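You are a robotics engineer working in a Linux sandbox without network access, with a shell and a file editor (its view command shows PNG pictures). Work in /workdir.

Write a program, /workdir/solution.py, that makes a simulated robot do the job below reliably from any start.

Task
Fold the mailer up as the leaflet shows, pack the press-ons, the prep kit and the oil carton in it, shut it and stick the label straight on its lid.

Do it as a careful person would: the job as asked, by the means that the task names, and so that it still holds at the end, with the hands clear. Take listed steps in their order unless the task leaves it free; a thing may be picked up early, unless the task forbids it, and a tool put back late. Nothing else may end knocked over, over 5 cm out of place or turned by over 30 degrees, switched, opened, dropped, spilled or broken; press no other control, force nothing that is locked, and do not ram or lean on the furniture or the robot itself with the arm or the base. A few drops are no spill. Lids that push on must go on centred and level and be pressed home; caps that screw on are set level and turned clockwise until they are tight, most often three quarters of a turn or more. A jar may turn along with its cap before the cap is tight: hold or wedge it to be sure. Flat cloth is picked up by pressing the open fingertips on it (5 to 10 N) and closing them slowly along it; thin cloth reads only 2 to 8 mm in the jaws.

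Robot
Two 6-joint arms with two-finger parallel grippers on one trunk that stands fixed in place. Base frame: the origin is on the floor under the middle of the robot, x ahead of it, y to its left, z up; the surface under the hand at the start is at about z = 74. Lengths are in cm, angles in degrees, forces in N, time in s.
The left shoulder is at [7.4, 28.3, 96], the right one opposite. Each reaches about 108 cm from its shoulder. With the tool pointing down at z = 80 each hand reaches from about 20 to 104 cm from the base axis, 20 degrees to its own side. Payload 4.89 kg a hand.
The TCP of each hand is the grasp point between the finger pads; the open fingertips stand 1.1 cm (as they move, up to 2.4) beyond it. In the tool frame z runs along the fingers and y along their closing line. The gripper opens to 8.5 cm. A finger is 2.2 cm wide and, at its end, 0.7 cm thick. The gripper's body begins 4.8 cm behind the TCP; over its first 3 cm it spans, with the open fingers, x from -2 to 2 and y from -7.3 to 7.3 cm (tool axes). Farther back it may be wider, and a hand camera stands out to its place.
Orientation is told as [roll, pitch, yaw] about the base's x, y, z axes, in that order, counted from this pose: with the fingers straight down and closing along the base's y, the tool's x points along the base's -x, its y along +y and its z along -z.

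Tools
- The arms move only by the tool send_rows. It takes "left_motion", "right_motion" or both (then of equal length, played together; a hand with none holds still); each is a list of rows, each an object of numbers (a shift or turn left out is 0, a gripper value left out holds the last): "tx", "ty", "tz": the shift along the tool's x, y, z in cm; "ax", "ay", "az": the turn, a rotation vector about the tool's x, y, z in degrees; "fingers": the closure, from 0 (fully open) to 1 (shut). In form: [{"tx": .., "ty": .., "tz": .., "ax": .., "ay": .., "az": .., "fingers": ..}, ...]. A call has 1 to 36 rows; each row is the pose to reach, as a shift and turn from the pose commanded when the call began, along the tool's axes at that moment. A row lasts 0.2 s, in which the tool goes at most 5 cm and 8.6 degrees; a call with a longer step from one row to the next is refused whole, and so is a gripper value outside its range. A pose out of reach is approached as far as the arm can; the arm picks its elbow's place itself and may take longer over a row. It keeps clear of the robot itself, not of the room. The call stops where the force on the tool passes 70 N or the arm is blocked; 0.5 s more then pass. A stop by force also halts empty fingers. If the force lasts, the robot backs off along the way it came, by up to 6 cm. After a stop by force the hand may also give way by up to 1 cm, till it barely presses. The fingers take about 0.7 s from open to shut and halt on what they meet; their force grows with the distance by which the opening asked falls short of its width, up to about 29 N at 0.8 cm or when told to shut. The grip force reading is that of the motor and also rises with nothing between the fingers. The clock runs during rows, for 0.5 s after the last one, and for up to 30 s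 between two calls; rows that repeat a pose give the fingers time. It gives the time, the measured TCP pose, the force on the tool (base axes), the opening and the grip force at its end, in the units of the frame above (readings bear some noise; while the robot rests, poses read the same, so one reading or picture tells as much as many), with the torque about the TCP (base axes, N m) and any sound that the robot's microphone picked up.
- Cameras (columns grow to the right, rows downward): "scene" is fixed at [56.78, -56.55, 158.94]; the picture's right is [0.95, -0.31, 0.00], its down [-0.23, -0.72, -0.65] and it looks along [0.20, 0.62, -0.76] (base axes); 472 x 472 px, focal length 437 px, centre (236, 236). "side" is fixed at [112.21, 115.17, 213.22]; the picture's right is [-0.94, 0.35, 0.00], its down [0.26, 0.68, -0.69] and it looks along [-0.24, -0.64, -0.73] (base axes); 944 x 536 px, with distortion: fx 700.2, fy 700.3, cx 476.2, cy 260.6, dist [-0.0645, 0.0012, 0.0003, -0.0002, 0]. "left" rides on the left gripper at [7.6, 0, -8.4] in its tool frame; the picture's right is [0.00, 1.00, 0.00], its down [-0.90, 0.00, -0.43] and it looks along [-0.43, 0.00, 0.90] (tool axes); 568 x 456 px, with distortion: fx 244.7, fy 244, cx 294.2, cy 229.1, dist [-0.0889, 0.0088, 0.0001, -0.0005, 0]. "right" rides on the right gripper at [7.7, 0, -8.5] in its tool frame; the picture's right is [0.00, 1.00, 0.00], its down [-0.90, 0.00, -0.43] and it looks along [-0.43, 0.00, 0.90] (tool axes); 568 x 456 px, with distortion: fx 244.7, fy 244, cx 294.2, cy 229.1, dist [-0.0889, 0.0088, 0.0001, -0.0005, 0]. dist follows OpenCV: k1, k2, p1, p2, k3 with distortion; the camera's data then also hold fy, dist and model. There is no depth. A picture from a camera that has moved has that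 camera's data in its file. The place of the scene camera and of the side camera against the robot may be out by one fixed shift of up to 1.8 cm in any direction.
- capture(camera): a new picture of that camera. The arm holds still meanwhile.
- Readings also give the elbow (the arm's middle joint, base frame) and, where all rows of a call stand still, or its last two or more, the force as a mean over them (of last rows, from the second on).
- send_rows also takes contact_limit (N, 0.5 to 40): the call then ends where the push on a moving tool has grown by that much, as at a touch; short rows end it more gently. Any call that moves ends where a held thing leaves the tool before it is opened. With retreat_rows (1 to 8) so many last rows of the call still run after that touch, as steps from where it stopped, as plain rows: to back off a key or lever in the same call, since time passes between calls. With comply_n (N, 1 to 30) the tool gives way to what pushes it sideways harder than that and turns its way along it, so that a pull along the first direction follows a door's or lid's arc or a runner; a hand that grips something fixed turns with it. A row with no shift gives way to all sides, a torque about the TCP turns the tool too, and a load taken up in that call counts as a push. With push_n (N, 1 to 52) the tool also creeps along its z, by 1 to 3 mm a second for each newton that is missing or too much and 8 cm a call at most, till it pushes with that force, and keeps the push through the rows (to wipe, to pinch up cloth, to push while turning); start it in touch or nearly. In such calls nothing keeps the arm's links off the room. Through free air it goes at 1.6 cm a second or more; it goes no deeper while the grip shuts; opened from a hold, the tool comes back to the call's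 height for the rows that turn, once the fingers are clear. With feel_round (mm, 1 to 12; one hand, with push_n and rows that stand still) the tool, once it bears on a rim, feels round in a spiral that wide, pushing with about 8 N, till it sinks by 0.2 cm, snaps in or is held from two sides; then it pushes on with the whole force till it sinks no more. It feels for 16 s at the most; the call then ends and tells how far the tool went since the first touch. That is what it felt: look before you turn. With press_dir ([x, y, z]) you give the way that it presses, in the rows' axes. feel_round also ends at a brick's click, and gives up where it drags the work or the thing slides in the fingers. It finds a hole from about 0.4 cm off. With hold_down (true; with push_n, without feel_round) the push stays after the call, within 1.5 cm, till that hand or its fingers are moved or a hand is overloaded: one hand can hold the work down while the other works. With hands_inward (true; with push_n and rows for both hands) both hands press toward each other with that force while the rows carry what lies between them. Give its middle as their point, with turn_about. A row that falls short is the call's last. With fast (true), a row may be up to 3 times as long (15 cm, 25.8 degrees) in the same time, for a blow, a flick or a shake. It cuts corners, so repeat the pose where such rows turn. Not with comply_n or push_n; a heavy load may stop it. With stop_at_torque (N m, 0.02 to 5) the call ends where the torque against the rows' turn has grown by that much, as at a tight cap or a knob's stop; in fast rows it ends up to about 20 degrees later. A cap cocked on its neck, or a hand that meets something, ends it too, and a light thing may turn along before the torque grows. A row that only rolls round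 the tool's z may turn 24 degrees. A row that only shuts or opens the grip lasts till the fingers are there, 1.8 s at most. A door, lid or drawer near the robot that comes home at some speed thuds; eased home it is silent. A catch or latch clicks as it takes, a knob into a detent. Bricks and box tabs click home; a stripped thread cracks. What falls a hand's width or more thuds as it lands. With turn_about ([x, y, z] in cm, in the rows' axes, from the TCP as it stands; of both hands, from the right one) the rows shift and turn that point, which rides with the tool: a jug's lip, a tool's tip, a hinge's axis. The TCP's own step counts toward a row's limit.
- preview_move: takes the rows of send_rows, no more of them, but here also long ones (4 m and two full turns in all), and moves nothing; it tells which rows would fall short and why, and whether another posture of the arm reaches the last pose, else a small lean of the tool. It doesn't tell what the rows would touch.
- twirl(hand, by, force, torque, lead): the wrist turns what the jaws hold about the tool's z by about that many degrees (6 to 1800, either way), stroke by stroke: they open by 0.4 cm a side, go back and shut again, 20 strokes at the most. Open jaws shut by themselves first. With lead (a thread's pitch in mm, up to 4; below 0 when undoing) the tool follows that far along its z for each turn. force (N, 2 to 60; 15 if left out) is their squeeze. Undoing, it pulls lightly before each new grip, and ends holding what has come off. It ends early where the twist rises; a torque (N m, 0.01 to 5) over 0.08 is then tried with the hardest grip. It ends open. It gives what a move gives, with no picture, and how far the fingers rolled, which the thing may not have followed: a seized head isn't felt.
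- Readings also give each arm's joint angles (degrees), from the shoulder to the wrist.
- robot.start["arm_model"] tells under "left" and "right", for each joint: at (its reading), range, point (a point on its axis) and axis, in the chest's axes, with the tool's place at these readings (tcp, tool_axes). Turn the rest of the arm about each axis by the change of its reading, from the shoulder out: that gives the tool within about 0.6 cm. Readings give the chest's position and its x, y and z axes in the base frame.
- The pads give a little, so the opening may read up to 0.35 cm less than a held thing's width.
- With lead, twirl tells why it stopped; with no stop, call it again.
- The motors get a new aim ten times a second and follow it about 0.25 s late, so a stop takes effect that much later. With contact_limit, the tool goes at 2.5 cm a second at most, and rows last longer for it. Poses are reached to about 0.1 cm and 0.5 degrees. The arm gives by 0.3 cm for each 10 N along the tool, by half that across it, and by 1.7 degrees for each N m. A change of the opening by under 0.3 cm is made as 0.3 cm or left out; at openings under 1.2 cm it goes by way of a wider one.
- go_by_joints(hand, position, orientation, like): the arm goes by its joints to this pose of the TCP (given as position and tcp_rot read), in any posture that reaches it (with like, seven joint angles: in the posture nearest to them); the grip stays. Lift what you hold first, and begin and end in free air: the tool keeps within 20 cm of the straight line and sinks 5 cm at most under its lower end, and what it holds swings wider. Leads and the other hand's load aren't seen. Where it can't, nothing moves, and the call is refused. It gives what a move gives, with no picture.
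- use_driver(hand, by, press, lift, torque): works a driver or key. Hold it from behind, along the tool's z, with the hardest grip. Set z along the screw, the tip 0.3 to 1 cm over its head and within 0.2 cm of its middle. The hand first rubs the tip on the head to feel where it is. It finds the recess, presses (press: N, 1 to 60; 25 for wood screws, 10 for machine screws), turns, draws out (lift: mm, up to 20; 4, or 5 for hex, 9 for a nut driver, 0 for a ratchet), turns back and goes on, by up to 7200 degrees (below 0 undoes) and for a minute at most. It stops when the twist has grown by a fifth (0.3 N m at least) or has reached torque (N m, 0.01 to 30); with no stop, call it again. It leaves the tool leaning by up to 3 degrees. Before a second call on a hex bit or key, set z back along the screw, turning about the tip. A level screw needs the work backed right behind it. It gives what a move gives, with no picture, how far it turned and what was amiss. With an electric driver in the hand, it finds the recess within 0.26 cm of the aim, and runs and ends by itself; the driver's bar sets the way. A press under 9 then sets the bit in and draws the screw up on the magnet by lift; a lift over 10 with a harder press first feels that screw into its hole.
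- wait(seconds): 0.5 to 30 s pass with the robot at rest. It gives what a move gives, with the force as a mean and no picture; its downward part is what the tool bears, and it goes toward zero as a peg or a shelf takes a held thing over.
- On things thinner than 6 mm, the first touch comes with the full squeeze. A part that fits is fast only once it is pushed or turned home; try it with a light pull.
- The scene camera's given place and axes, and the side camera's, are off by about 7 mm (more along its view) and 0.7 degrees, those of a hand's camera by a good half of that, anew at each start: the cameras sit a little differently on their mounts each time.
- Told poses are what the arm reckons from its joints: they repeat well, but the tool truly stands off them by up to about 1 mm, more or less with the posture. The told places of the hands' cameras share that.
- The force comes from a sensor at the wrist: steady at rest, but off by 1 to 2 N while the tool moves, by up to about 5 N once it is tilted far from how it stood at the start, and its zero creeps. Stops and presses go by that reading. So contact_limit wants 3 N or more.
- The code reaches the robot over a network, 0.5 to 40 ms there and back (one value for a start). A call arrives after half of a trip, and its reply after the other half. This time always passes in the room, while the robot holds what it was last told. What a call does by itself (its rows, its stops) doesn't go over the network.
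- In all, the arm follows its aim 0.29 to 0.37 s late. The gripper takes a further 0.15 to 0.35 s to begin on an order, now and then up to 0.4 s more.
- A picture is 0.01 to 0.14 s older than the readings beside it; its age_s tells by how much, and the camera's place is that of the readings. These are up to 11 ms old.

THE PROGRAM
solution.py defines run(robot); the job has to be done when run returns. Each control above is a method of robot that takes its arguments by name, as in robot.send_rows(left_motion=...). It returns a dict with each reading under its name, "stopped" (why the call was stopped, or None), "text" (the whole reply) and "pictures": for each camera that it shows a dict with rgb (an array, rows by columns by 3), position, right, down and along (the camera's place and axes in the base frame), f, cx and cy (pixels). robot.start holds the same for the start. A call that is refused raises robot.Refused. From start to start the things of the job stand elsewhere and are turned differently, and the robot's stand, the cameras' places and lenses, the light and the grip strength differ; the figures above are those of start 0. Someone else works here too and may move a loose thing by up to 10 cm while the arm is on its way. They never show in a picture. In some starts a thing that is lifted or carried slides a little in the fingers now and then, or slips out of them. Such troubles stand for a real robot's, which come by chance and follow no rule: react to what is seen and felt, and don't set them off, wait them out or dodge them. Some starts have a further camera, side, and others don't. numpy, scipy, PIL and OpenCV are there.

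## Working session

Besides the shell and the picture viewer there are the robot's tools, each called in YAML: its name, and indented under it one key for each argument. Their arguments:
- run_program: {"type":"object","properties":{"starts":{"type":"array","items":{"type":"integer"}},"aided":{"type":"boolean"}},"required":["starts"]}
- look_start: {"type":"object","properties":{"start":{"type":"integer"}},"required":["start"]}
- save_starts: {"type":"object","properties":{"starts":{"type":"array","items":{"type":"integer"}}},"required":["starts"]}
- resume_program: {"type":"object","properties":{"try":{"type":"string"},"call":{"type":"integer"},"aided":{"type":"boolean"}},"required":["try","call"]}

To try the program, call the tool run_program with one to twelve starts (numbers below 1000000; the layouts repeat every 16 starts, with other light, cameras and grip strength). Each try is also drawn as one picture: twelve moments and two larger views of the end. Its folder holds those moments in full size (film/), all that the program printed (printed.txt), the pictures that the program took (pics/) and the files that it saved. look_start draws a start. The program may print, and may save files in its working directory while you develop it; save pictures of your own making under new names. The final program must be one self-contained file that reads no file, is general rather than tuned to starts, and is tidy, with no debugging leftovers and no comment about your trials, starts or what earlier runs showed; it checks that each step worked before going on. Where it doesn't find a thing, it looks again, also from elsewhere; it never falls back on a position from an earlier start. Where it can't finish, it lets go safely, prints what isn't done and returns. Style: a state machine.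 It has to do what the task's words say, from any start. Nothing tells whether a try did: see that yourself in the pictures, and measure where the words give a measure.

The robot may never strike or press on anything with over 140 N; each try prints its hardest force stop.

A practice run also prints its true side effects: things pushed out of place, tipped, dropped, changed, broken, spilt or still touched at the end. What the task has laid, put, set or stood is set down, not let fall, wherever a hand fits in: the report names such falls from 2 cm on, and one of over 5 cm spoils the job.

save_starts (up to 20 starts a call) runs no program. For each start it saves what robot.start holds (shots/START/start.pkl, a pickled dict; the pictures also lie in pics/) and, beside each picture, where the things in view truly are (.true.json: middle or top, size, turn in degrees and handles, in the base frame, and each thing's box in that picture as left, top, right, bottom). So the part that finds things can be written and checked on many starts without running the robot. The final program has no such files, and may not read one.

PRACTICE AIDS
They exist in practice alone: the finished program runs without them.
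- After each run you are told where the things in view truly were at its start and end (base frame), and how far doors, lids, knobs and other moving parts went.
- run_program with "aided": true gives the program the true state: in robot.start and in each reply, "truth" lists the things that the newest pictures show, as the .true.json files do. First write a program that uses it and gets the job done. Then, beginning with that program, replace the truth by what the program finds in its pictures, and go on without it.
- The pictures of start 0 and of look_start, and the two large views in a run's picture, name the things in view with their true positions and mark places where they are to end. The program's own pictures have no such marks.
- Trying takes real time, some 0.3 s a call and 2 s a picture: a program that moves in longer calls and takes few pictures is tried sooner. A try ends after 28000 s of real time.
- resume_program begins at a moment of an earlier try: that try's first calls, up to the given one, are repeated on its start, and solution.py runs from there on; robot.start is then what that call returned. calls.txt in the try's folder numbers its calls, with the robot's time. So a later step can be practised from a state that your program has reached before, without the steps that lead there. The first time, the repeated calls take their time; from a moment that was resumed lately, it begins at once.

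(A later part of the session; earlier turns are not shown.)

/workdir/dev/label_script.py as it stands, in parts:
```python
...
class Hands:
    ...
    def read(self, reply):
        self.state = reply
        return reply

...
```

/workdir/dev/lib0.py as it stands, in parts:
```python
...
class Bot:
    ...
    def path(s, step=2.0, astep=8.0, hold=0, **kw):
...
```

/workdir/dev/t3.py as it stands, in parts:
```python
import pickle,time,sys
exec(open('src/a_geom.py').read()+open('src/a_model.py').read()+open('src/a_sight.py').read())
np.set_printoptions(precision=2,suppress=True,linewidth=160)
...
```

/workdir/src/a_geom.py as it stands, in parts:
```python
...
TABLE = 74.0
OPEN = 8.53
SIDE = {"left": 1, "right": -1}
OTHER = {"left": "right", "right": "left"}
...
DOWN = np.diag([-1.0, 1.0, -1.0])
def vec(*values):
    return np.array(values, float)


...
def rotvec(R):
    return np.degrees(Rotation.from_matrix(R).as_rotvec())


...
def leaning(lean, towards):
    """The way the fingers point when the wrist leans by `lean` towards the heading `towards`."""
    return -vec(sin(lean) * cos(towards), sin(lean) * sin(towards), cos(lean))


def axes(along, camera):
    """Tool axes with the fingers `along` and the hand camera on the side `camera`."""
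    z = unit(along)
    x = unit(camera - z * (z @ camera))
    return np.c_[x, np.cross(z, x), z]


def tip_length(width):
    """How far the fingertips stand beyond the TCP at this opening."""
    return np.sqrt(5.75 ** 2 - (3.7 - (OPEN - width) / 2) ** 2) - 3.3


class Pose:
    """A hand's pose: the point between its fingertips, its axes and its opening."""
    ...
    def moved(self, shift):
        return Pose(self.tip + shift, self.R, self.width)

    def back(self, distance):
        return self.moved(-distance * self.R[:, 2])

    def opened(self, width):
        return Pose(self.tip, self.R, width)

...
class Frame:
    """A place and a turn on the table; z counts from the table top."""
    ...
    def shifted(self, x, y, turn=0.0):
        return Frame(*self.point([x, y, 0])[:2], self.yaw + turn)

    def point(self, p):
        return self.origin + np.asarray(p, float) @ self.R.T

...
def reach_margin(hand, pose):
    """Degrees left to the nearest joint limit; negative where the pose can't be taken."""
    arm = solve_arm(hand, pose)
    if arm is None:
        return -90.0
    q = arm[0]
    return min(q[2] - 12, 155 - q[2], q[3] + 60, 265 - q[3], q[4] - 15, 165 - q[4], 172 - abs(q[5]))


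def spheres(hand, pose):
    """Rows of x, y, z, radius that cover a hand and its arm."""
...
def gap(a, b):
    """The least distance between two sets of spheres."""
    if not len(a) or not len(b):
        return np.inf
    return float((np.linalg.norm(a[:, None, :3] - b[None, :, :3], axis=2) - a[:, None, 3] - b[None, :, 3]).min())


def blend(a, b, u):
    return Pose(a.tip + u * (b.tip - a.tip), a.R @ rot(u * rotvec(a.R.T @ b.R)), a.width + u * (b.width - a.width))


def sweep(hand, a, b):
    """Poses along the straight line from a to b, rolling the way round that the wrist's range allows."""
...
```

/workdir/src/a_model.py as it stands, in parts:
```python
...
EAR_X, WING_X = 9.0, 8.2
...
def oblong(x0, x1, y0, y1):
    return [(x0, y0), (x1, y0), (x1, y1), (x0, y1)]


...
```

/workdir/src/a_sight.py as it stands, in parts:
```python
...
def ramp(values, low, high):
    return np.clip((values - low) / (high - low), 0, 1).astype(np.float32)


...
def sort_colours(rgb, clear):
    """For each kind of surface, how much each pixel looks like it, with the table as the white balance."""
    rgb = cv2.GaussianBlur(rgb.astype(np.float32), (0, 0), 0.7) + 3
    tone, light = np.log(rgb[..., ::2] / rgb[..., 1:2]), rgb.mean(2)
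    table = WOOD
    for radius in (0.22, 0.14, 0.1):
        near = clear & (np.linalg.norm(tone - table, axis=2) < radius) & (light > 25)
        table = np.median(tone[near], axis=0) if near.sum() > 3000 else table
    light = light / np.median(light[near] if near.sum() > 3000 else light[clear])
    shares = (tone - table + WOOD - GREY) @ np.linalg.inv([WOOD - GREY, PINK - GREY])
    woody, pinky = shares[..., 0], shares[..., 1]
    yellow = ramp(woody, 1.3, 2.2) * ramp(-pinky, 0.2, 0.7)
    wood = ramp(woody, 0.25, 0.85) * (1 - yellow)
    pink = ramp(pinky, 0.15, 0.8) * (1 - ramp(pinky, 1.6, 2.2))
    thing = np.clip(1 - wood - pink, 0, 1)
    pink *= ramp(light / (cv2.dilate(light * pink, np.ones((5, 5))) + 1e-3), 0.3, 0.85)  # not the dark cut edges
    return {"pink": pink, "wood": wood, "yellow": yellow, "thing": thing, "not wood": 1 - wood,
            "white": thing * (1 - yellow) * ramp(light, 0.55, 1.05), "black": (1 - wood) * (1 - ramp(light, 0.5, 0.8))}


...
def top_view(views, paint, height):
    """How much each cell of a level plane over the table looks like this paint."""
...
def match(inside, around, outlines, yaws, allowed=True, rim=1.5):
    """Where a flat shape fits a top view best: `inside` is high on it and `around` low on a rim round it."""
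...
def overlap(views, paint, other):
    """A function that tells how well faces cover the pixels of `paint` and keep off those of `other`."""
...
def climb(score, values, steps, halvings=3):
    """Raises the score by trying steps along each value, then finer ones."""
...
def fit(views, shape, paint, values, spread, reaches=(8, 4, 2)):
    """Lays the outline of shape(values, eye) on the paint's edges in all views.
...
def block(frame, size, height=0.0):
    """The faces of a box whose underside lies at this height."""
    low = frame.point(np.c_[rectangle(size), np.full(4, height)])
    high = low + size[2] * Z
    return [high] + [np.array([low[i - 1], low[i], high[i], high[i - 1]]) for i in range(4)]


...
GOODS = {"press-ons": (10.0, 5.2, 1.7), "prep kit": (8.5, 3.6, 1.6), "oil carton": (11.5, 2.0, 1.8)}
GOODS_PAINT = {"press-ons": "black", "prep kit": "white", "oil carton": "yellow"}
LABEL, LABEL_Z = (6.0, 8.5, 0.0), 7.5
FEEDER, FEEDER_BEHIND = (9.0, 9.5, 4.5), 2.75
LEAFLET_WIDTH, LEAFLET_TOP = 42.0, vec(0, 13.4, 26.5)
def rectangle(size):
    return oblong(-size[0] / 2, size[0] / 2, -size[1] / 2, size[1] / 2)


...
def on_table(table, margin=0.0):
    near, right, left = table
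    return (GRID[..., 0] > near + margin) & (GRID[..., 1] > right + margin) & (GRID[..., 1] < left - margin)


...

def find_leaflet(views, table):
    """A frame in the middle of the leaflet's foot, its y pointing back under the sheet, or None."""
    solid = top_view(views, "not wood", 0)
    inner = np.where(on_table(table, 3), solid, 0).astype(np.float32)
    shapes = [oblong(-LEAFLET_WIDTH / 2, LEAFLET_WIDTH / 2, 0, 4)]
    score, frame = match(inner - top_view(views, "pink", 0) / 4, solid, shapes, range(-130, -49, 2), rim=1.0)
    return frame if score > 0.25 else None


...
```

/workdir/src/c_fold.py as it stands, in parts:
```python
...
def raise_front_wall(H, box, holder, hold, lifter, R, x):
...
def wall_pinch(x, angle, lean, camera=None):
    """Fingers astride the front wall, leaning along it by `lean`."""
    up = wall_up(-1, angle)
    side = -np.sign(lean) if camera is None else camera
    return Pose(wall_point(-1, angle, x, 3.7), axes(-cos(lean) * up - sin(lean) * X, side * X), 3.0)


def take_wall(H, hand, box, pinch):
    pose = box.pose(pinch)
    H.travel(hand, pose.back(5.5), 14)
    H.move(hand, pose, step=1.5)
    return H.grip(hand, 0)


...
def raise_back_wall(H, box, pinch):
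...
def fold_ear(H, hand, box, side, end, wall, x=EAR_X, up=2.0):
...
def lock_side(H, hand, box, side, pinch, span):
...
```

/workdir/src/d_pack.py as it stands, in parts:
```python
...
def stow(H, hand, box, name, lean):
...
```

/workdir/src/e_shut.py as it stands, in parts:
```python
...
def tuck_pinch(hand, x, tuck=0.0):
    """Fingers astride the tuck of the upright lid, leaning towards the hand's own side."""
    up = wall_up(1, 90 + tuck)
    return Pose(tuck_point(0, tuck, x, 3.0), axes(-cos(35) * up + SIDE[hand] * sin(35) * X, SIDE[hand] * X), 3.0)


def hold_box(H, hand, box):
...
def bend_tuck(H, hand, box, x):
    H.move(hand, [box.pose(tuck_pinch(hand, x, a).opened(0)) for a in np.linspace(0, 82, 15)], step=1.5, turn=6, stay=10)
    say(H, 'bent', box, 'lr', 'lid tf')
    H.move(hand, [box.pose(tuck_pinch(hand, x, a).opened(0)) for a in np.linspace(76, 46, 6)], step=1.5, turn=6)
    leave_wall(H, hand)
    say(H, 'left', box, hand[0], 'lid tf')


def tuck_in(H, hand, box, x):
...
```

View /workdir/v/m.png

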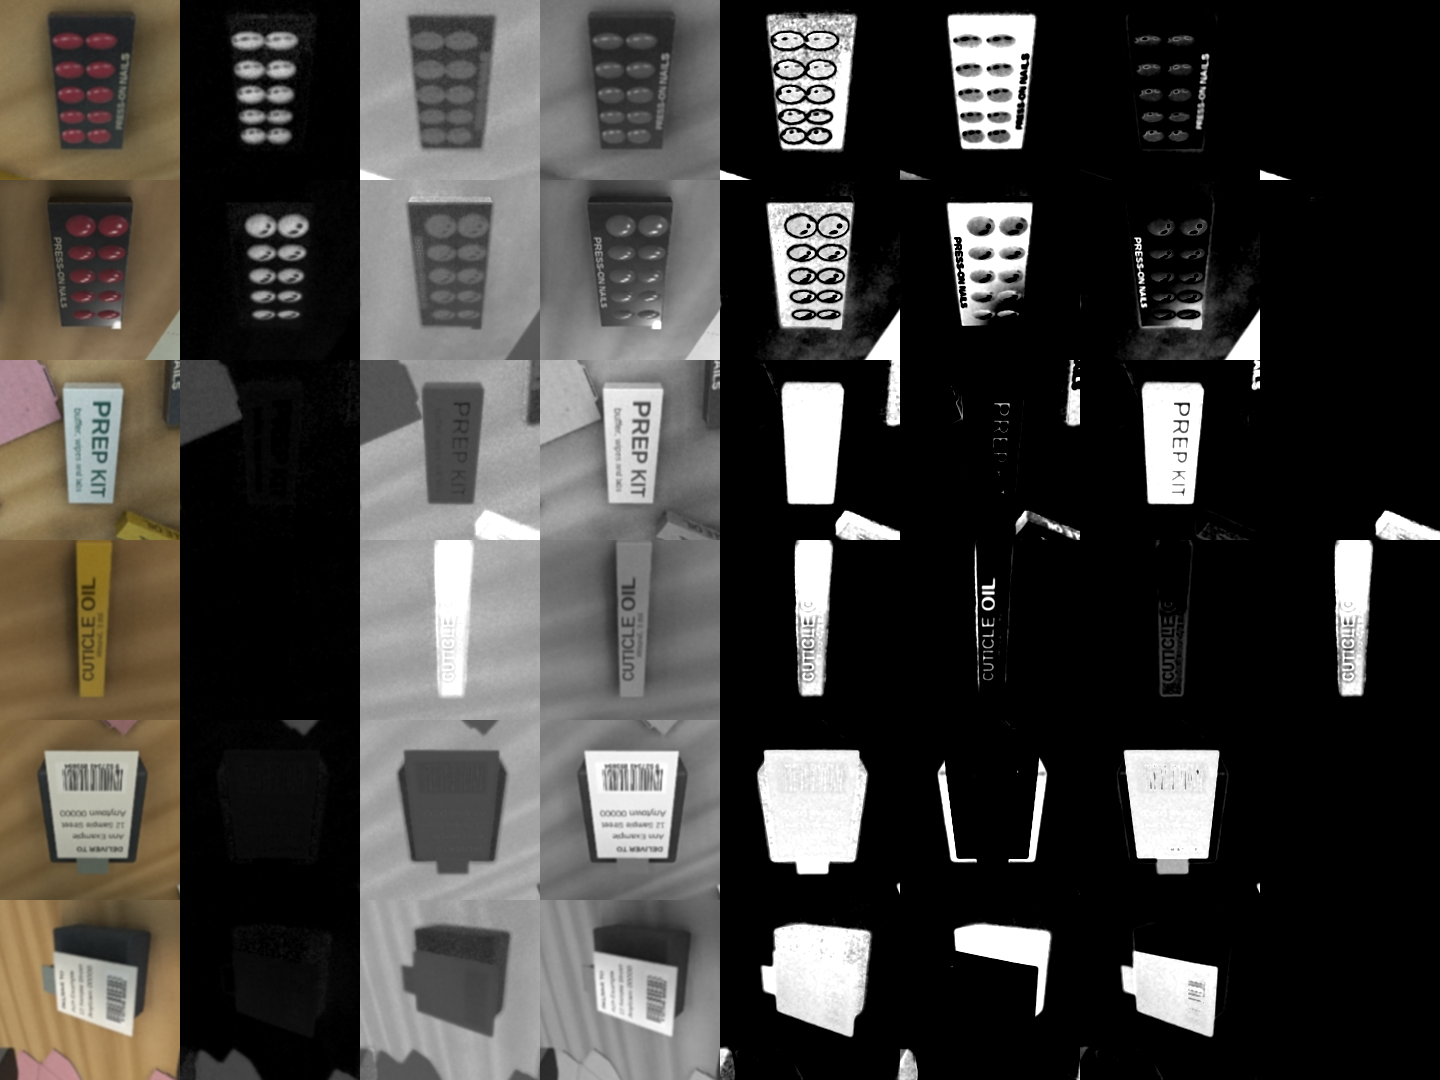

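```bash
cd /workdir && python3 - <<'E'
s=open('src/a_sight.py').read()
s=s.replace('''    pink = ramp(pinky, 0.15, 0.8) * (1 - ramp(pinky, 1.6, 2.2))
''','''    red = ramp(pinky, 1.7, 2.3) * ramp(light, 0.2, 0.35)
    pink = ramp(pinky, 0.15, 0.8) * (1 - cv2.dilate(red, np.ones((5, 5))))
''')
s=s.replace('''    return {"pink": pink, "wood": wood, "yellow": yellow, "thing": thing, "not wood": 1 - wood,
            "white": thing * (1 - yellow) * ramp(light, 0.55, 1.05), "black": (1 - wood) * (1 - ramp(light, 0.5, 0.8))}
''','''    plain = thing * (1 - yellow) * (1 - red)
    return {"pink": pink, "wood": wood, "yellow": yellow, "red": red, "thing": thing,
            "white": plain * ramp(light, 0.55, 1.05), "black": plain * (1 - ramp(light, 0.5, 0.8))}
''')
s=s.replace('"press-ons": "black"','"press-ons": "red"')
a=s.index('def find_leaflet')
s=s[:a]+'''def filled(plan, cells):
    """A top view with the gaps closed that print leaves in a paint."""
    return cv2.morphologyEx(plan, cv2.MORPH_CLOSE, cv2.getStructuringElement(cv2.MORPH_ELLIPSE, (cells, cells)))


def find_leaflet(views, table):
    """A frame in the middle of the leaflet's foot, its y pointing back under the sheet, or None."""
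    paper, bare = top_view(views, "white", 0), top_view(views, "wood", 0)
    foot = [oblong(-LEAFLET_WIDTH / 2, LEAFLET_WIDTH / 2, 0, 3)]
    score, frame = match(paper, 1 - bare, foot, range(-130, -49, 2), on_table(table, 15), rim=1.0)
    return frame if score > -0.1 else None


def find_good(views, name, allowed):
    """Where one of the goods lies on the table, or None."""
    size = GOODS[name]
    looks = (top_view(views, "thing", size[2]) + filled(top_view(views, GOODS_PAINT[name], size[2]), 7)) / 2
    score, frame = match(looks, looks, [rectangle(size)], range(0, 180, 6), allowed)
    if score < 0.52:
        return None
    values, quality = fit(views, lambda v, eye: block(Frame(*v), size), "thing", frame.values, vec(1, 1, 8), (5, 3, 2))
    return (Frame(*values), score, quality) if quality > 0.35 else None


def find_label(views, allowed):
    """The label on its feeder, its y pointing from the free end to the feeder's post, or None."""
    white = filled(top_view(views, "white", LABEL_Z), 3)
    feeder = cv2.blur(top_view(views, "black", FEEDER[2] / 2), (25, 25)) > 0.03
    score, frame = match(white, white, [rectangle(LABEL)], range(0, 180, 6), allowed & feeder, rim=1.0)
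    if score < 0.5:
        return None
    covers = overlap(views, "thing", "wood")
    frame = max(frame, frame.shifted(0, 0, 180), key=lambda label: covers(block(label.shifted(0, FEEDER_BEHIND), FEEDER)))
    values, quality = fit(views, lambda v, eye: block(Frame(*v), LABEL, LABEL_Z)[:1], "white", frame.values,
                          vec(1, 1, 8), (6, 3, 2))
    return (Frame(*values), score, quality) if quality > 0.35 else None
'''
open('src/a_sight.py','w').write(s)
E
sed -i 's/return frame if score > -0.1 else None/print("leaf",round(score,2),end=" "); return frame if score > -0.1 else None/' src/a_sight.py; python3 dev/t3.py; sed -i 's/print("leaf",round(score,2),end=" "); //' src/a_sight.py
```

```text
leaf 0.15 16 [ 56.  -64.5  64.5] [ 87.  33. -50.] [110.4    4.72 -80.  ]
   far  NONE NONE (0.13,-0.14,-0.4 s0.74 q0.91) (0.01,0.05,1.1 s0.84 q0.67) 1.2s
   near (-0.27,0.10,0.5 s0.57 q0.57) (0.03,-0.09,0.3 s0.92 q1.00) (0.23,0.15,-0.1 s0.78 q0.82) (0.13,-0.10,0.6 s0.83 q0.96) (0.12,-0.08,0.6 s0.81 q0.91) (-0.02,-0.00,0.2 s0.67 q0.61)
leaf 0.28 20 [ 46.  -69.5  59.5] [107.5 -44.5 -50. ] None
   far  NONE (-0.05,0.13,0.2 s0.80 q0.96) (0.07,0.07,0.0 s0.76 q0.69) (-0.01,0.13,-0.5 s0.82 q0.75) 1.2s
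   near (0.06,0.22,-0.2 s0.56 q0.84) (-0.04,0.23,-0.3 s0.79 q0.93) (0.05,0.33,0.4 s0.77 q0.70) (0.09,0.07,0.0 s0.81 q0.90) (0.00,-0.02,0.1 s0.82 q0.89) NONE
leaf 0.16 23 [ 56.  -74.   54.5] [119. -43. -50.] [107.89  -9.06 -95.  ]
   far  NONE (-0.00,-0.00,-0.3 s0.84 q0.86) (-0.02,-0.04,0.1 s0.66 q0.95) (-0.13,0.16,-1.6 s0.85 q0.79) 1.3s
   near (-0.37,0.24,0.0 s0.56 q0.67) (-0.01,-0.01,-0.4 s0.91 q0.91) (0.07,-0.01,-0.6 s0.83 q0.89) (0.14,0.08,0.2 s0.77 q0.91) (0.01,-0.02,0.0 s0.71 q0.86) NONE
leaf 0.18 26 [ 41.  -69.5  59.5] [ 90.5   4.5 -90. ] [ 90.55   4.57 -91.  ]
   far  NONE (0.04,-0.07,0.4 s0.84 q0.95) (0.03,-0.12,0.5 s0.75 q0.87) (0.23,0.21,-0.4 s0.75 q0.52) 1.2s
   near (-0.11,0.39,0.5 s0.54 q0.67) (0.02,-0.13,-0.1 s0.87 q0.98) (0.13,0.00,-0.3 s0.72 q0.76) (0.04,0.20,-0.2 s0.74 q0.53) (-0.04,0.13,-0.1 s0.75 q0.76) NONE
leaf 0.23 28 [ 36.  -64.5  64.5] [ 90.5   6.5 -98. ] [ 90.34   6.84 -98.  ]
   far  (-0.01,-0.01,0.4 s0.55 q0.82) (-0.03,-0.08,0.2 s0.85 q0.88) (0.04,-0.09,0.7 s0.75 q0.71) (0.00,-0.03,-0.1 s0.82 q0.75) 1.2s
   near (0.05,-0.19,0.3 s0.53 q0.81) (0.12,-0.24,-0.4 s0.87 q1.00) (0.11,-0.04,-0.0 s0.76 q0.78) (0.05,-0.14,0.2 s0.83 q0.87) (0.00,-0.12,0.4 s0.79 q0.86) (1.48,-1.19,0.3 s0.62 q0.49)
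leaf 0.16 29 [ 56.  -54.5  74.5] [ 76.5  50.5 -76. ] None
   far  NONE (28.96,-31.01,-15.5 s0.53 q0.41) NONE (-0.03,0.29,-0.6 s0.85 q0.88) 1.2s
   near (-0.27,0.02,-0.1 s0.57 q0.83) (0.10,0.02,0.4 s0.86 q0.94) (0.12,-0.01,-0.6 s0.79 q0.90) (-0.01,0.13,0.1 s0.83 q0.92) (0.01,0.01,0.1 s0.82 q0.89) (-0.20,-0.15,0.5 s0.54 q0.61)
leaf 0.19 30 [ 36.  -64.5  64.5] [ 88.5  -1.5 -84. ] None
   far  NONE (0.12,0.01,-0.0 s0.84 q0.57) (-0.00,0.01,0.2 s0.77 q0.92) (0.12,0.29,0.1 s0.78 q0.61) 1.3s
   near (-0.33,-0.10,-0.2 s0.55 q0.81) (0.14,0.01,0.3 s0.87 q0.89) (0.04,0.02,0.1 s0.77 q0.66) (0.14,0.06,0.1 s0.81 q0.76) (-0.01,0.16,0.0 s0.82 q0.90) (-0.29,0.18,0.2 s0.62 q0.64)
leaf 0.18 31 [ 51.  -69.5  59.5] [ 107.    24.5 -130. ] [101.03  -5.34 -79.  ]
   far  NONE (-0.04,-0.18,-0.3 s0.85 q0.62) (-0.06,0.02,0.3 s0.76 q0.83) (-0.08,0.01,0.1 s0.83 q0.85) 1.3s
   near (-0.32,0.33,-0.7 s0.59 q0.60) (0.02,0.08,0.2 s0.86 q0.79) (0.04,-0.16,-0.0 s0.78 q0.65) (0.06,-0.05,0.0 s0.84 q1.00) (-0.09,-0.02,0.1 s0.82 q0.90) (-0.31,0.01,0.2 s0.67 q0.74)
```

```bash
cd /workdir && python3 - <<'E'
s=open('src/a_sight.py').read()
a=s.index('def find_leaflet'); b=s.index('def find_label')
s=s[:a]+'''def leaflet_face(frame):
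    foot = vec([-LEAFLET_WIDTH / 2, 0, 0], [LEAFLET_WIDTH / 2, 0, 0])
    return [frame.point(np.vstack([foot, foot[::-1] + LEAFLET_TOP]))]


def find_leaflet(views, table):
    """A frame in the middle of the leaflet's foot, its y pointing back under the sheet, or None."""
    near, right, left = table
    covers = overlap(views, "thing", "wood")
    guesses = [climb(lambda v: covers(leaflet_face(Frame(*v))), [near + 50, y, -90], [2, 4, 4], 2)
               for y in np.linspace(right + 45, left - 45, 3)]
    values, quality = fit(views, lambda v, eye: leaflet_face(Frame(*v)), "thing", max(guesses, key=lambda g: g[1])[0],
                          vec(2, 2, 5), (12, 6, 3))
    return Frame(*values) if quality > 0.15 else None


def find_good(views, name, allowed):
    """Where one of the goods lies on the table, or None."""
    size = GOODS[name]
    own = ramp(cv2.blur(top_view(views, GOODS_PAINT[name], size[2]), (9, 9)), 0.01, 0.08)
    looks = top_view(views, "thing", size[2]) * (0.3 + 0.7 * own)
    score, frame = match(looks, looks, [rectangle(size)], range(0, 180, 6), allowed)
    if score < 0.45:
        return None
    values, quality = fit(views, lambda v, eye: block(Frame(*v), size), "thing", frame.values, vec(1, 1, 8), (5, 3, 2))
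    return (Frame(*values), score, quality) if quality > 0.35 else None


'''+s[b:]
open('src/a_sight.py','w').write(s)
E
python3 dev/t3.py | cut -c1-112
```

```text
16 [ 56.  -64.5  64.5] None [110.4    4.72 -80.  ]
   far  (0.07,-0.32,0.6 s0.64 q0.63) (-0.09,0.03,0.5 s0.84 q0.93) (0.13,-0.14,-0.4 s0.74 q0.91) (0.01,0.05,1.1 s
   near (-0.27,0.10,0.5 s0.71 q0.57) (0.03,-0.09,0.3 s0.92 q1.00) (0.23,0.15,-0.1 s0.77 q0.82) (0.13,-0.10,0.6 s
20 [ 46.  -69.5  59.5] [ 96.49  -9.55 -92.74] None
   far  (-0.22,-0.12,-0.8 s0.67 q0.51) (-0.05,0.13,0.2 s0.81 q0.96) (0.07,0.07,0.0 s0.76 q0.69) (-0.01,0.13,-0.5
   near (0.06,0.22,-0.2 s0.71 q0.84) (-0.04,0.23,-0.3 s0.81 q0.93) (0.05,0.33,0.4 s0.77 q0.70) (0.09,0.07,0.0 s0
23 [ 56.  -74.   54.5] [107.84  -9.15 -93.93] [107.89  -9.06 -95.  ]
   far  (-0.09,-0.03,0.1 s0.58 q0.50) (-0.00,-0.00,-0.3 s0.83 q0.86) (-0.02,-0.04,0.1 s0.65 q0.95) (-0.13,0.16,-
   near (-0.37,0.24,0.0 s0.69 q0.67) (-0.01,-0.01,-0.4 s0.92 q0.91) (0.07,-0.01,-0.6 s0.82 q0.89) (0.14,0.08,0.2
26 [ 41.  -69.5  59.5] [ 90.56   4.58 -90.66] [ 90.55   4.57 -91.  ]
   far  (-0.15,-0.19,0.8 s0.60 q0.50) (0.04,-0.07,0.4 s0.83 q0.95) (0.03,-0.12,0.5 s0.75 q0.87) (0.23,0.21,-0.4 
   near (-0.11,0.39,0.5 s0.69 q0.67) (0.02,-0.13,-0.1 s0.87 q0.98) (0.13,0.00,-0.3 s0.70 q0.76) (0.04,0.20,-0.2 
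28 [ 36.  -64.5  64.5] [ 90.42   6.73 -97.61] [ 90.34   6.84 -98.  ]
   far  (-0.01,-0.01,0.4 s0.72 q0.82) (-0.03,-0.11,0.4 s0.85 q0.87) (0.04,-0.09,0.7 s0.76 q0.71) (0.00,-0.03,-0.
   near (0.05,-0.19,0.3 s0.65 q0.81) (0.12,-0.24,-0.4 s0.88 q1.00) (0.11,-0.04,-0.0 s0.75 q0.78) (0.05,-0.14,0.2
29 [ 56.  -54.5  74.5] [107.35  -5.97 -87.3 ] None
   far  (0.07,-0.51,-0.1 s0.62 q0.62) (0.04,0.11,0.6 s0.88 q0.78) (-0.32,-0.16,-0.2 s0.73 q0.88) (-0.03,0.29,-0.
   near (-0.27,0.02,-0.1 s0.71 q0.83) (0.10,0.02,0.4 s0.87 q0.94) (0.12,-0.01,-0.6 s0.78 q0.90) (-0.01,0.13,0.1 
30 [ 36.  -64.5  64.5] [ 88.65  -1.94 -84.24] None
   far  (-0.27,0.06,1.5 s0.62 q0.77) (0.11,0.01,0.2 s0.83 q0.58) (-0.00,0.01,0.2 s0.77 q0.92) (0.12,0.29,0.1 s0.
   near (-0.33,-0.10,-0.2 s0.67 q0.81) (0.14,0.01,0.3 s0.87 q0.89) (0.04,0.02,0.1 s0.75 q0.66) (0.14,0.06,0.1 s0
31 [ 51.  -69.5  59.5] [101.05  -5.33 -78.85] [101.03  -5.34 -79.  ]
   far  (-0.19,0.03,-0.8 s0.62 q0.56) (-0.04,-0.18,-0.3 s0.86 q0.62) (-0.06,0.02,0.3 s0.76 q0.83) (-0.08,0.01,0.
   near (-0.32,0.33,-0.7 s0.72 q0.60) (0.02,0.08,0.2 s0.87 q0.79) (0.04,-0.16,-0.0 s0.78 q0.65) (0.06,-0.05,0.0 
```

```bash
cd /workdir && cat runs/*/printed.txt | grep -a STOP | sed 's/[0-9.]\+/N/g' | sort | uniq -c | sort -rn | head; head -5 runs/034_start6/calls.txt; grep -a "" runs/022_start6/printed.txt | cut -c1-170 | head -20; grep -a "" runs/028_start6/printed.txt | cut -c1-190 | head -40
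```

```text
      4 STOP in row N (left hand): the force on the tool changed 
      4    STOP stopped in row N (right hand): the force on the tool changed by as muc
      4    STOP in row N (right hand): the held thing left the tool; t
      3    STOP in row N (left hand): the held thing left the tool; th
      2    STOP stopped in row N (right hand): the force on the tool changed by as mu
      2    STOP stopped in row N (left hand): the force on the tool changed by as much
      1 STOPPED stopped in row N (right hand): the force on the tool changed by as much as was asked; the commanded pose now lies on the row's line, as far along as the tool got
      1 STOPPED stopped in row N (right hand): the force on the tool changed by as muc
      1 STOPPED stopped in row N (right hand): the force on the tool changed by as mu
      1 STOPPED stopped in row N (left hand): the force on the tool changed by as much as was asked; the commanded pose now lies on the row's line, as far along as the tool got
1 3.7 s send_rows
2 5.5 s send_rows
3 7.2 s send_rows
4 11.4 s send_rows
5 14.2 s send_rows
[rolled] c6 t=57 R[3.63,-6.73,7.66] F[-0.5,-2.0,-0.3] w0.28 | [59.9, -5.3, 78.0] -90 t11 | fw=74 row=2
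[under] c9 t=63 L[-5.62,25.47,1.34] F[-2.9,-1.9,-1.5] w0.00 | [60.0, -5.0, 75.0] -91 t5 | bw=2 fw=83
[left it] c11 t=67 L[-5.59,25.48,1.35] F[-2.4,-1.6,-1.2] w0.00 | [60.1, -5.3, 74.7] -91 t5 | bw=2 fw=74
[pinned] c14 t=75 L[-5.63,25.47,1.4] F[-2.9,-0.6,-1.6] w0.00 R[-2.02,0.05,0.41] F[-1.1,-7.5,25.4] w0.00 | [60.0, -5.5, 74.1] -92 t0 | bw=7 fw=73 lid=5
[stage1] c16 t=84 L[-5.96,11.21,17.87] F[-1.9,0.1,-1.3] w0.00 | [60.0, -5.5, 74.1] -92 t0 | bw=72 fw=73 lid=10
[back] c17 t=87 L[-5.96,22.65,9.18] F[-2.5,-0.9,-0.9] w0.00 | [60.1, -5.5, 74.1] -92 t0 | bw=34 fw=73
[pinned] c22 t=97 L[-6.01,22.68,9.17] F[-2.4,-0.9,-0.9] w0.00 R[17.98,-0.94,0.98] F[-2.6,-4.7,31.3] w5.15 | [59.9, -5.5, 74.2] -92 t0 | bw=34
[stage2] c24 t=109 L[-6.0,-4.58,15.6] F[-1.8,-0.4,-0.2] w0.00 | [59.9, -5.5, 74.2] -92 t0 | lid=7
[behind] c28 t=123 L[-5.98,9.1,3.66] F[-2.4,-1.8,-1.0] w0.00 | [59.9, -5.5, 74.2] -92 t0 | bw=67
[over162] c30 t=134 L[-5.97,2.13,3.28] F[-1.8,3.0,15.6] w0.00 | [59.8, -5.5, 74.1] -92 t0 | bw=152 lbe=-41 rbe=-42
[rest] c32 t=139 L[-16.99,8.15,4.38] F[-2.3,-1.4,-0.5] w0.00 | [59.8, -5.5, 74.2] -92 t0 | lbe=-14 rbe=-18
   STOP in row 2 (right hand): the held thing left the tool; t
[back] c34 t=141 | [59.8, -5.5, 74.2] -92 t0 | lbe=-14
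[pinched] c38 t=149 R[4.47,-5.9,3.91] F[-1.2,-1.3,3.5] w0.33 | [59.8, -5.5, 74.1] -92 t0 | bw=87 fw=90 lbe=-14
[ear158] c42 t=169 L[-5.99,-3.13,2.27] F[-2.1,-0.2,-0.6] w0.00 | [59.7, -5.5, 74.2] -91 t0 | bw=82 fw=90 lbe=-14 lfe=152
[ear done] c44 t=172 L[-18.04,-2.83,6.83] F[-2.0,-1.1,-1.7] w0.00 | [59.8, -5.5, 74.2] -92 t0 | bw=82 fw=90 lbe=-14 lfe=89
[ear158] c48 t=186 L[-5.97,3.36,2.31] F[-2.8,-1.5,-0.8] w0.00 | [59.8, -5.6, 74.2] -92 t0 | bw=76 fw=90 lbe=149 lfe=89
[ear done] c50 t=189 L[-18.12,2.99,6.93] F[-1.7,-0.9,-1.2] w0.00 | [59.7, -5.6, 74.2] -92 t0 | fw=90 lbe=87 lfe=89
[lifted] c52 t=192 L[-24.94,-0.47,1.04] F[-1.9,-0.9,-0.7] w0.00 | [59.8, -5.7, 75.7] -92 t6 | bw=76 fw=86 lfe=89 rbe=-15 row=2
[under] c54 t=195 L[-21.07,-0.52,0.98] F[-2.6,-1.0,-1.7] w0.00 | [59.8, -5.6, 74.2] -92 t0 | bw=76 fw=90 lfe=89 liw=5 low=10 lwt=5 rbe=-14
19.5
[roll] c1 t=286 R[7.74,1.77,2.07] F[3.5,-2.2,7.8] w3.85 | [59.8, -5.5, 74.1] -92 t0 | fw=90 lfe=90 liw=88 low=90 lwt=91 rbe=90 rfe=90 riw=52 row=90 rwt=99
[close] c2 t=289 R[8.06,1.76,1.85] F[-1.6,-0.7,3.7] w2.92 | [59.8, -5.5, 74.1] -92 t0 | liw=88 low=90 lwt=91 riw=60 row=90 rwt=99
4.8
[close] c3 t=292 R[8.51,1.76,1.95] F[-4.8,-2.3,2.6] w2.20 | [59.8, -5.6, 74.1] -92 t0 | liw=88 low=90 lwt=91 riw=83 row=89 rwt=84
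9.8
[close] c4 t=295 R[9.01,1.75,1.98] F[-1.3,-1.1,-0.2] w0.93 | [59.8, -5.5, 74.2] -92 t0 | liw=88 low=90 lwt=91 riw=110 row=90 rwt=71
19.8
   SOUND heard: click, click
[pinch] c5 t=298 R[9.0,1.86,1.26] F[1.5,-7.1,41.9] w0.95 | [59.8, -5.5, 74.2] -92 t0 | fw=90 lfe=90 liw=88 low=90 lwt=91 rbe=90 rfe=90 riw=89 row=90 rwt=91
[press] c6 t=301 R[8.96,1.68,1.06] F[-1.5,-6.9,33.5] w1.65 | [59.8, -5.5, 74.1] -92 t0 | fw=90 lfe=90 liw=88 low=90 lwt=91 rbe=90 rfe=90 riw=86 row=90 rwt=94
[done] c8 t=304 R[9.06,-1.91,6.87] F[-1.4,-1.4,-0.7] w3.05 | [59.8, -5.5, 74.1] -92 t0 | fw=90 lfe=90 liw=88 low=90 lwt=91 rbe=90 rfe=90 riw=86 row=90 rwt=94
```

```bash
cd /workdir && cp -r src src_old && cat > src/b_hands.py <<'E'


# ---------------------------------------------------------------- moving the hands

class Failure(Exception):
    """A step could not be done."""


class Hands:
    """Both arms: keeps the poses last asked for, the latest readings and what has to be kept clear of."""

    def __init__(self, robot):
        self.robot, self.state = robot, robot.start
        self.aim = {hand: self.pose(hand) for hand in SIDE}
        self.load = {hand: None for hand in SIDE}
        self.obstacles = {}
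        self.clicks = 0

    def read(self, reply):
        self.state = reply
        self.clicks += " ".join(re.findall(r"heard:[^.\n]*", reply["text"])).count("click")
        return reply

    def width(self, hand):
        return float(np.clip(self.state[hand + "_width"], 0, OPEN))

    def pose(self, hand):
        R = Rotation.from_euler("xyz", self.state[hand + "_tcp_rot"], degrees=True).as_matrix() @ DOWN
        width = self.width(hand)
        return Pose(np.array(self.state[hand + "_position"]) + R[:, 2] * tip_length(width), R, width)

    def settle(self, hand):
        """Takes the measured pose as the one asked for."""
        now, width = self.pose(hand), self.aim[hand].width
        self.aim[hand] = Pose(now.tcp + now.R[:, 2] * tip_length(width), now.R, width)

    def move(self, hand, way, **options):
        return self.move_both({hand: way}, **options)

    def move_both(self, ways, step=3.0, turn=7.8, stay=0, **options):
        """Goes through the poses, at most `step` cm and `turn` degrees a row. Tells whether a touch ended it."""
        ways = {hand: [way] if isinstance(way, Pose) else list(way) for hand, way in ways.items()}
        rows, last = [], {hand: self.aim[hand] for hand in ways}
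        for i in range(max(map(len, ways.values()))):
            goal = {hand: way[min(i, len(way) - 1)] for hand, way in ways.items()}
            n = max(1, *(int(np.ceil(max(np.linalg.norm(goal[h].tcp - last[h].tcp) / step,
                                         np.linalg.norm(rotvec(last[h].R.T @ goal[h].R)) / turn) - 1e-6))
                         for h in ways))
            rows += [{hand: blend(last[hand], goal[hand], j / n) for hand in ways} for j in range(1, n + 1)]
            last = goal
        rows += rows[-1:] * stay
        while rows:
            part = rows[:36]
            motions = {hand + "_motion": [self._row(hand, row[hand]) for row in part] for hand in ways}
            stopped = self.read(self.robot.send_rows(**motions, **options))["stopped"] or ""
            number = re.search(r"in row (\d+)", stopped)
            count = min(int(number.group(1)), len(part)) if number else len(part)
            self.aim.update(part[count - 1])
            if stopped or "push_n" in options:
                for hand in ways:
                    self.settle(hand)
            if "as was asked" in stopped:
                return True
            if stopped and ("left the tool" not in stopped or any(self.load[hand] is not None for hand in ways)):
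                raise Failure(stopped)
            rows = rows[count:]
            if stopped and rows:
                return self.move_both({hand: [row[hand] for row in rows] for hand in ways}, step, turn, **options)
        return False

    def _row(self, hand, pose):
        start = self.aim[hand]
        closure = np.clip(1 - pose.width / OPEN, 0, 1)
        values = [*start.R.T @ (pose.tcp - start.tcp), *rotvec(start.R.T @ pose.R), closure]
        return dict(zip(("tx", "ty", "tz", "ax", "ay", "az", "fingers"), map(float, values)))

    def glide(self, hand, *poses, step=4.5):
        """A move through free air."""
        way, last = [], self.aim[hand]
        for pose in poses:
            way += sweep(hand, last, pose)
            last = pose
        self.move(hand, way, step=step)
        self.settle(hand)

    def clearance(self, hand, pose, obstacles):
        body = spheres(hand, pose)
        if self.load[hand] is not None:
            load = self.load[hand]
            body = np.vstack([body, np.c_[pose.tip + load[:, :3] @ pose.R.T, load[:, 3]]])
        return gap(body, obstacles)

    def surroundings(self, hand, without=()):
        things = [balls for name, balls in self.obstacles.items() if name not in without]
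        return np.vstack([spheres(OTHER[hand], self.aim[OTHER[hand]]), *things])

    def route(self, hand, goal, height):
        """The lowest and shortest way to the goal, by way of `height` over the table, that keeps clear of all."""
        now, around = self.aim[hand], self.surroundings(hand)
        wanted = min(2.0, self.clearance(hand, now, around) - 0.3, self.clearance(hand, goal, around) - 0.3)
        best = None
        for top in TABLE + vec(height, *(h for h in (14, 20, 29, 36) if h > height)):
            a, b = (p.moved(Z * max(0, top - p.tip[2])) for p in (now, goal))
            turning = [a] + sweep(hand, a, b)
            half = turning[len(turning) // 2]
            near = min(a.tip[0], b.tip[0]) - 10
            corners = [[], [(b.tip[0], a.tip[1])], [(a.tip[0], b.tip[1])], [(near, a.tip[1]), (near, b.tip[1])]]
            for via, R in [(via, R) for via in corners for R in ((half.R, b.R, a.R) if via else (a.R,))]:
                stops = [now, a] + [Pose([x, y, half.tip[2]], R, b.width) for x, y in via] + [b, goal]
                way = [p for first, second in zip(stops, stops[1:]) for p in sweep(hand, first, second)]
                score = min(min(self.clearance(hand, p, around) - wanted, reach_margin(hand, p) / 4 + 2) for p in way)
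                if score >= 0:
                    return stops[1:]
                if best is None or score > best[0]:
                    best = score, stops[1:]
        print(f'   ROUTE {hand} poor {best[0]:.1f} to {np.round(goal.tip)}')  #D
        return best[1]

    def travel(self, hand, goal, height=12.0):
        self.glide(hand, *self.route(hand, goal, height))

    def withdraw(self, hand, distance):
        """Backs the hand off along its fingers."""
        self.glide(hand, self.aim[hand].back(distance), step=2.5)

    def lift(self, hand, distance, step=1.5):
        self.glide(hand, self.aim[hand].moved(distance * Z), step=step)

    def grip(self, hand, width):
        """Opens or shuts the fingers, keeping their tips at the same depth. Gives the opening reached."""
        goal = self.aim[hand].opened(width)
        n = 1 + int(abs(width - self.aim[hand].width) / 1.5)
        self.move(hand, [blend(self.aim[hand], goal, j / n) for j in range(1, n + 1)], stay=3)
        return self.width(hand)

    def touch(self, hand, goal, force=4.0, step=0.25):
        """Goes towards the goal till the hand meets something. Tells whether it did."""
        return self.move(hand, goal, step=step, contact_limit=force)

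    def push(self, hand, direction, force, way=None, **options):
        aim = self.aim[hand]
        self.move(hand, way or aim, push_n=force, press_dir=[float(v) for v in aim.R.T @ direction], **options)

    def hold_down(self, hand, force):
        self.push(hand, -Z, force, stay=4, hold_down=True)
E
python3 - <<'E'
s=open('/workdir/src/a_geom.py').read()
s=s.replace('''    q = arm[0]
    return min(q[2] - 12,''','''    q, over_table = arm[0], min(joint[2] for joint in arm[1][2:]) - TABLE - 6.5
    return min(4 * over_table, q[2] - 12,''')
s=s.replace('''"""Degrees left to the nearest joint limit; negative where the pose can't be taken."""''','''"""Degrees left to the nearest joint limit or to the table; negative where the pose can't be taken."""''')
open('/workdir/src/a_geom.py','w').write(s)
E
cat > dev/dry.py <<'E'
import sys,inspect
from collections import defaultdict
def load(files):
    g={}
    exec(''.join(open(f).read() for f in files),g); g['say']=lambda *a,**k:None; return g
def dryhands(g):
    np=g['np']
    class Dry(g['Hands']):
        def __init__(s):
            s.aim={h:g['Pose']([55,30*k,105],g['DOWN'],8.5) for h,k in g['SIDE'].items()}; s.load={h:None for h in s.aim}; s.obstacles={}; s.clicks=0
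            s.log=defaultdict(lambda:[99,99,99]); s.tag=''; s.state=defaultdict(float); s.widths={}
        def pose(s,h): return s.aim[h]
        def width(s,h): return s.aim[h].width
        def settle(s,h): pass
        def travel(s,h,goal,height=12): s.move(h,goal)
        def move_both(s,ways,**o):
            fn=next(f.function for f in inspect.stack(0)[1:] if f.function not in('move','glide','travel','grip','touch','push','hold_down','withdraw','lift','pin','unpin','leave_wall'))
            for h,w in ways.items():
                for p in ([w] if isinstance(w,g['Pose']) else w):
                    s.aim[h]=p; e=s.log[s.tag+fn+' '+h[0]]; e[0]=min(e[0],g['reach_margin'](h,p))
                    e[1]=min(e[1],g['gap'](g['spheres'](h,p),g['spheres'](g['OTHER'][h],s.aim[g['OTHER'][h]])))
            return 'contact_limit' in o
    return Dry
E
cat > dev/t5.py <<'E'
import sys; sys.path.insert(0,'dev'); from dry import *
g=load(['src/a_geom.py','src/a_model.py','src/b_hands.py','src_old/c_fold.py','src_old/d_pack.py','src_old/e_shut.py']); globals().update(g); Dry=dryhands(g); g['print']=lambda *a:None
def seq(box):
    H=Dry(); home=dict(H.aim)
    def park(*hs):
        for h in hs: H.aim[h]=Pose([55,55*SIDE[h],105],DOWN,8.5)
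    raise_front_wall(H,box,'left',Pose([2,3,0],axes(leaning(45,150),Z)),'right',axes(-Z,-Y),3.5); park('left')
    p=wall_pinch(2.5,78,20,-1); take_wall(H,'right',box,p); raise_back_wall(H,box,p); park('left','right')
    for hand,side in (('left',-1),('right',1)):
        p=wall_pinch(-4.5*side,90,-35*side); take_wall(H,OTHER[hand],box,p)
        fold_ear(H,hand,box,side,-1,90); fold_ear(H,hand,box,side,1,90); lock_side(H,hand,box,side,p,23); park('left','right')
    for n in GOODS: stow(H,'left',box,n,15 if n!='oil carton' else 0)
    H.tag='w:'
    for hand,side in (('left',-1),('right',1)):
        park('left','right'); take_wall(H,OTHER[hand],box,tuck_pinch(OTHER[hand],side*1.0)); fold_ear(H,hand,box,side,1,90,WING_X,13.6)
    park('left','right'); H.tag='t:'; hold_box(H,'right',box); take_wall(H,'left',box,tuck_pinch('left',-1)); bend_tuck(H,'left',box,-1); tuck_in(H,'left',box,-1)
    return H.log
cs=[(52,0),(56,0),(60,0),(64,0),(68,0),(73,0),(60,-10),(60,10),(66,-10),(66,10),(54,10)]
L=[seq(Frame(x,y,-90)) for x,y in cs]
print(' '*22,*[f'{str(c):>9}' for c in cs])
for k in L[0]: print(f'{k:22}',*[f'{l[k][0]:5.0f}/{min(l[k][1],30):<3.0f}' for l in L])
E
python3 dev/t5.py
```

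```text
                         (52, 0)   (56, 0)   (60, 0)   (64, 0)   (68, 0)   (73, 0) (60, -10)  (60, 10) (66, -10)  (66, 10)  (54, 10)
raise_front_wall l        32/7      33/7      33/7      33/7      33/7      33/7      31/7      36/7      31/7      36/7      36/7  
raise_front_wall r        31/1      35/1      40/1      45/1      50/1      57/1      29/1      53/1      37/1      60/1      46/1  
take_wall r               23/30     28/30     33/30     38/30     40/30     40/30     25/30     42/30     34/30     41/30     34/30 
raise_back_wall r         19/16     25/16     30/16     31/16     30/16     30/16     23/16     30/16     32/16     30/16     28/16 
raise_back_wall l         20/12     20/12     20/12     20/12     20/12    -90/12     20/12     21/12     20/12     20/12     21/12 
overfold l                17/24     17/24     17/24     17/24     17/24    -90/24      8/24     19/24      9/24     19/24     19/24 
fold_ear l                11/11     17/11     20/11     20/11     20/11     20/11     20/11     21/11     20/11     21/11     14/11 
lock_side r               22/5      25/5      25/5      25/5      25/5      25/5      24/5      25/5      26/5      25/5      25/5  
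lock_side l               22/5      25/5      25/5      25/5      25/5      25/5      25/5      24/5      25/5      26/5      16/5  
take_wall l               23/30     29/30     35/30     40/30     40/30     40/30     42/30     30/30     41/30     40/30     21/30 
fold_ear r                11/11     17/11     20/11     20/11     20/11     20/11     21/11     20/11     21/11     20/11     15/11 
stow l                    44/30     49/30     54/30     59/30     59/30     55/30     58/30     43/30     53/30     52/30     35/30 
w:take_wall r             41/30     41/30     41/30     41/30     41/30     40/30     40/30     42/30     40/30     42/30     43/30 
w:fold_ear l              20/7      20/7      20/7      20/7      20/7      20/7      20/7      21/7      20/7      21/7      21/7  
w:take_wall l             41/30     41/30     41/30     41/30     41/30     40/30     42/30     40/30     42/30     40/30     40/30 
w:fold_ear r              20/7      20/7      20/7      20/7      20/7      20/7      21/7      20/7      21/7      20/7      20/7  
t:hold_box r              10/30     10/30      9/30      9/30      9/30      9/30     14/30      9/30     13/30      9/30      9/30 
t:take_wall l             41/16     41/16     40/16     40/16     40/16     40/16     42/16     40/16     42/16     40/16     40/16 
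t:bend_tuck l              5/14     10/14     14/14     18/14     21/14     21/14     21/14      8/14     21/14     16/14     -1/14 
t:tuck_in l               32/9      28/9      10/9     -90/9     -90/9     -90/9     -90/9      29/9     -90/9      -4/9      22/9  
```

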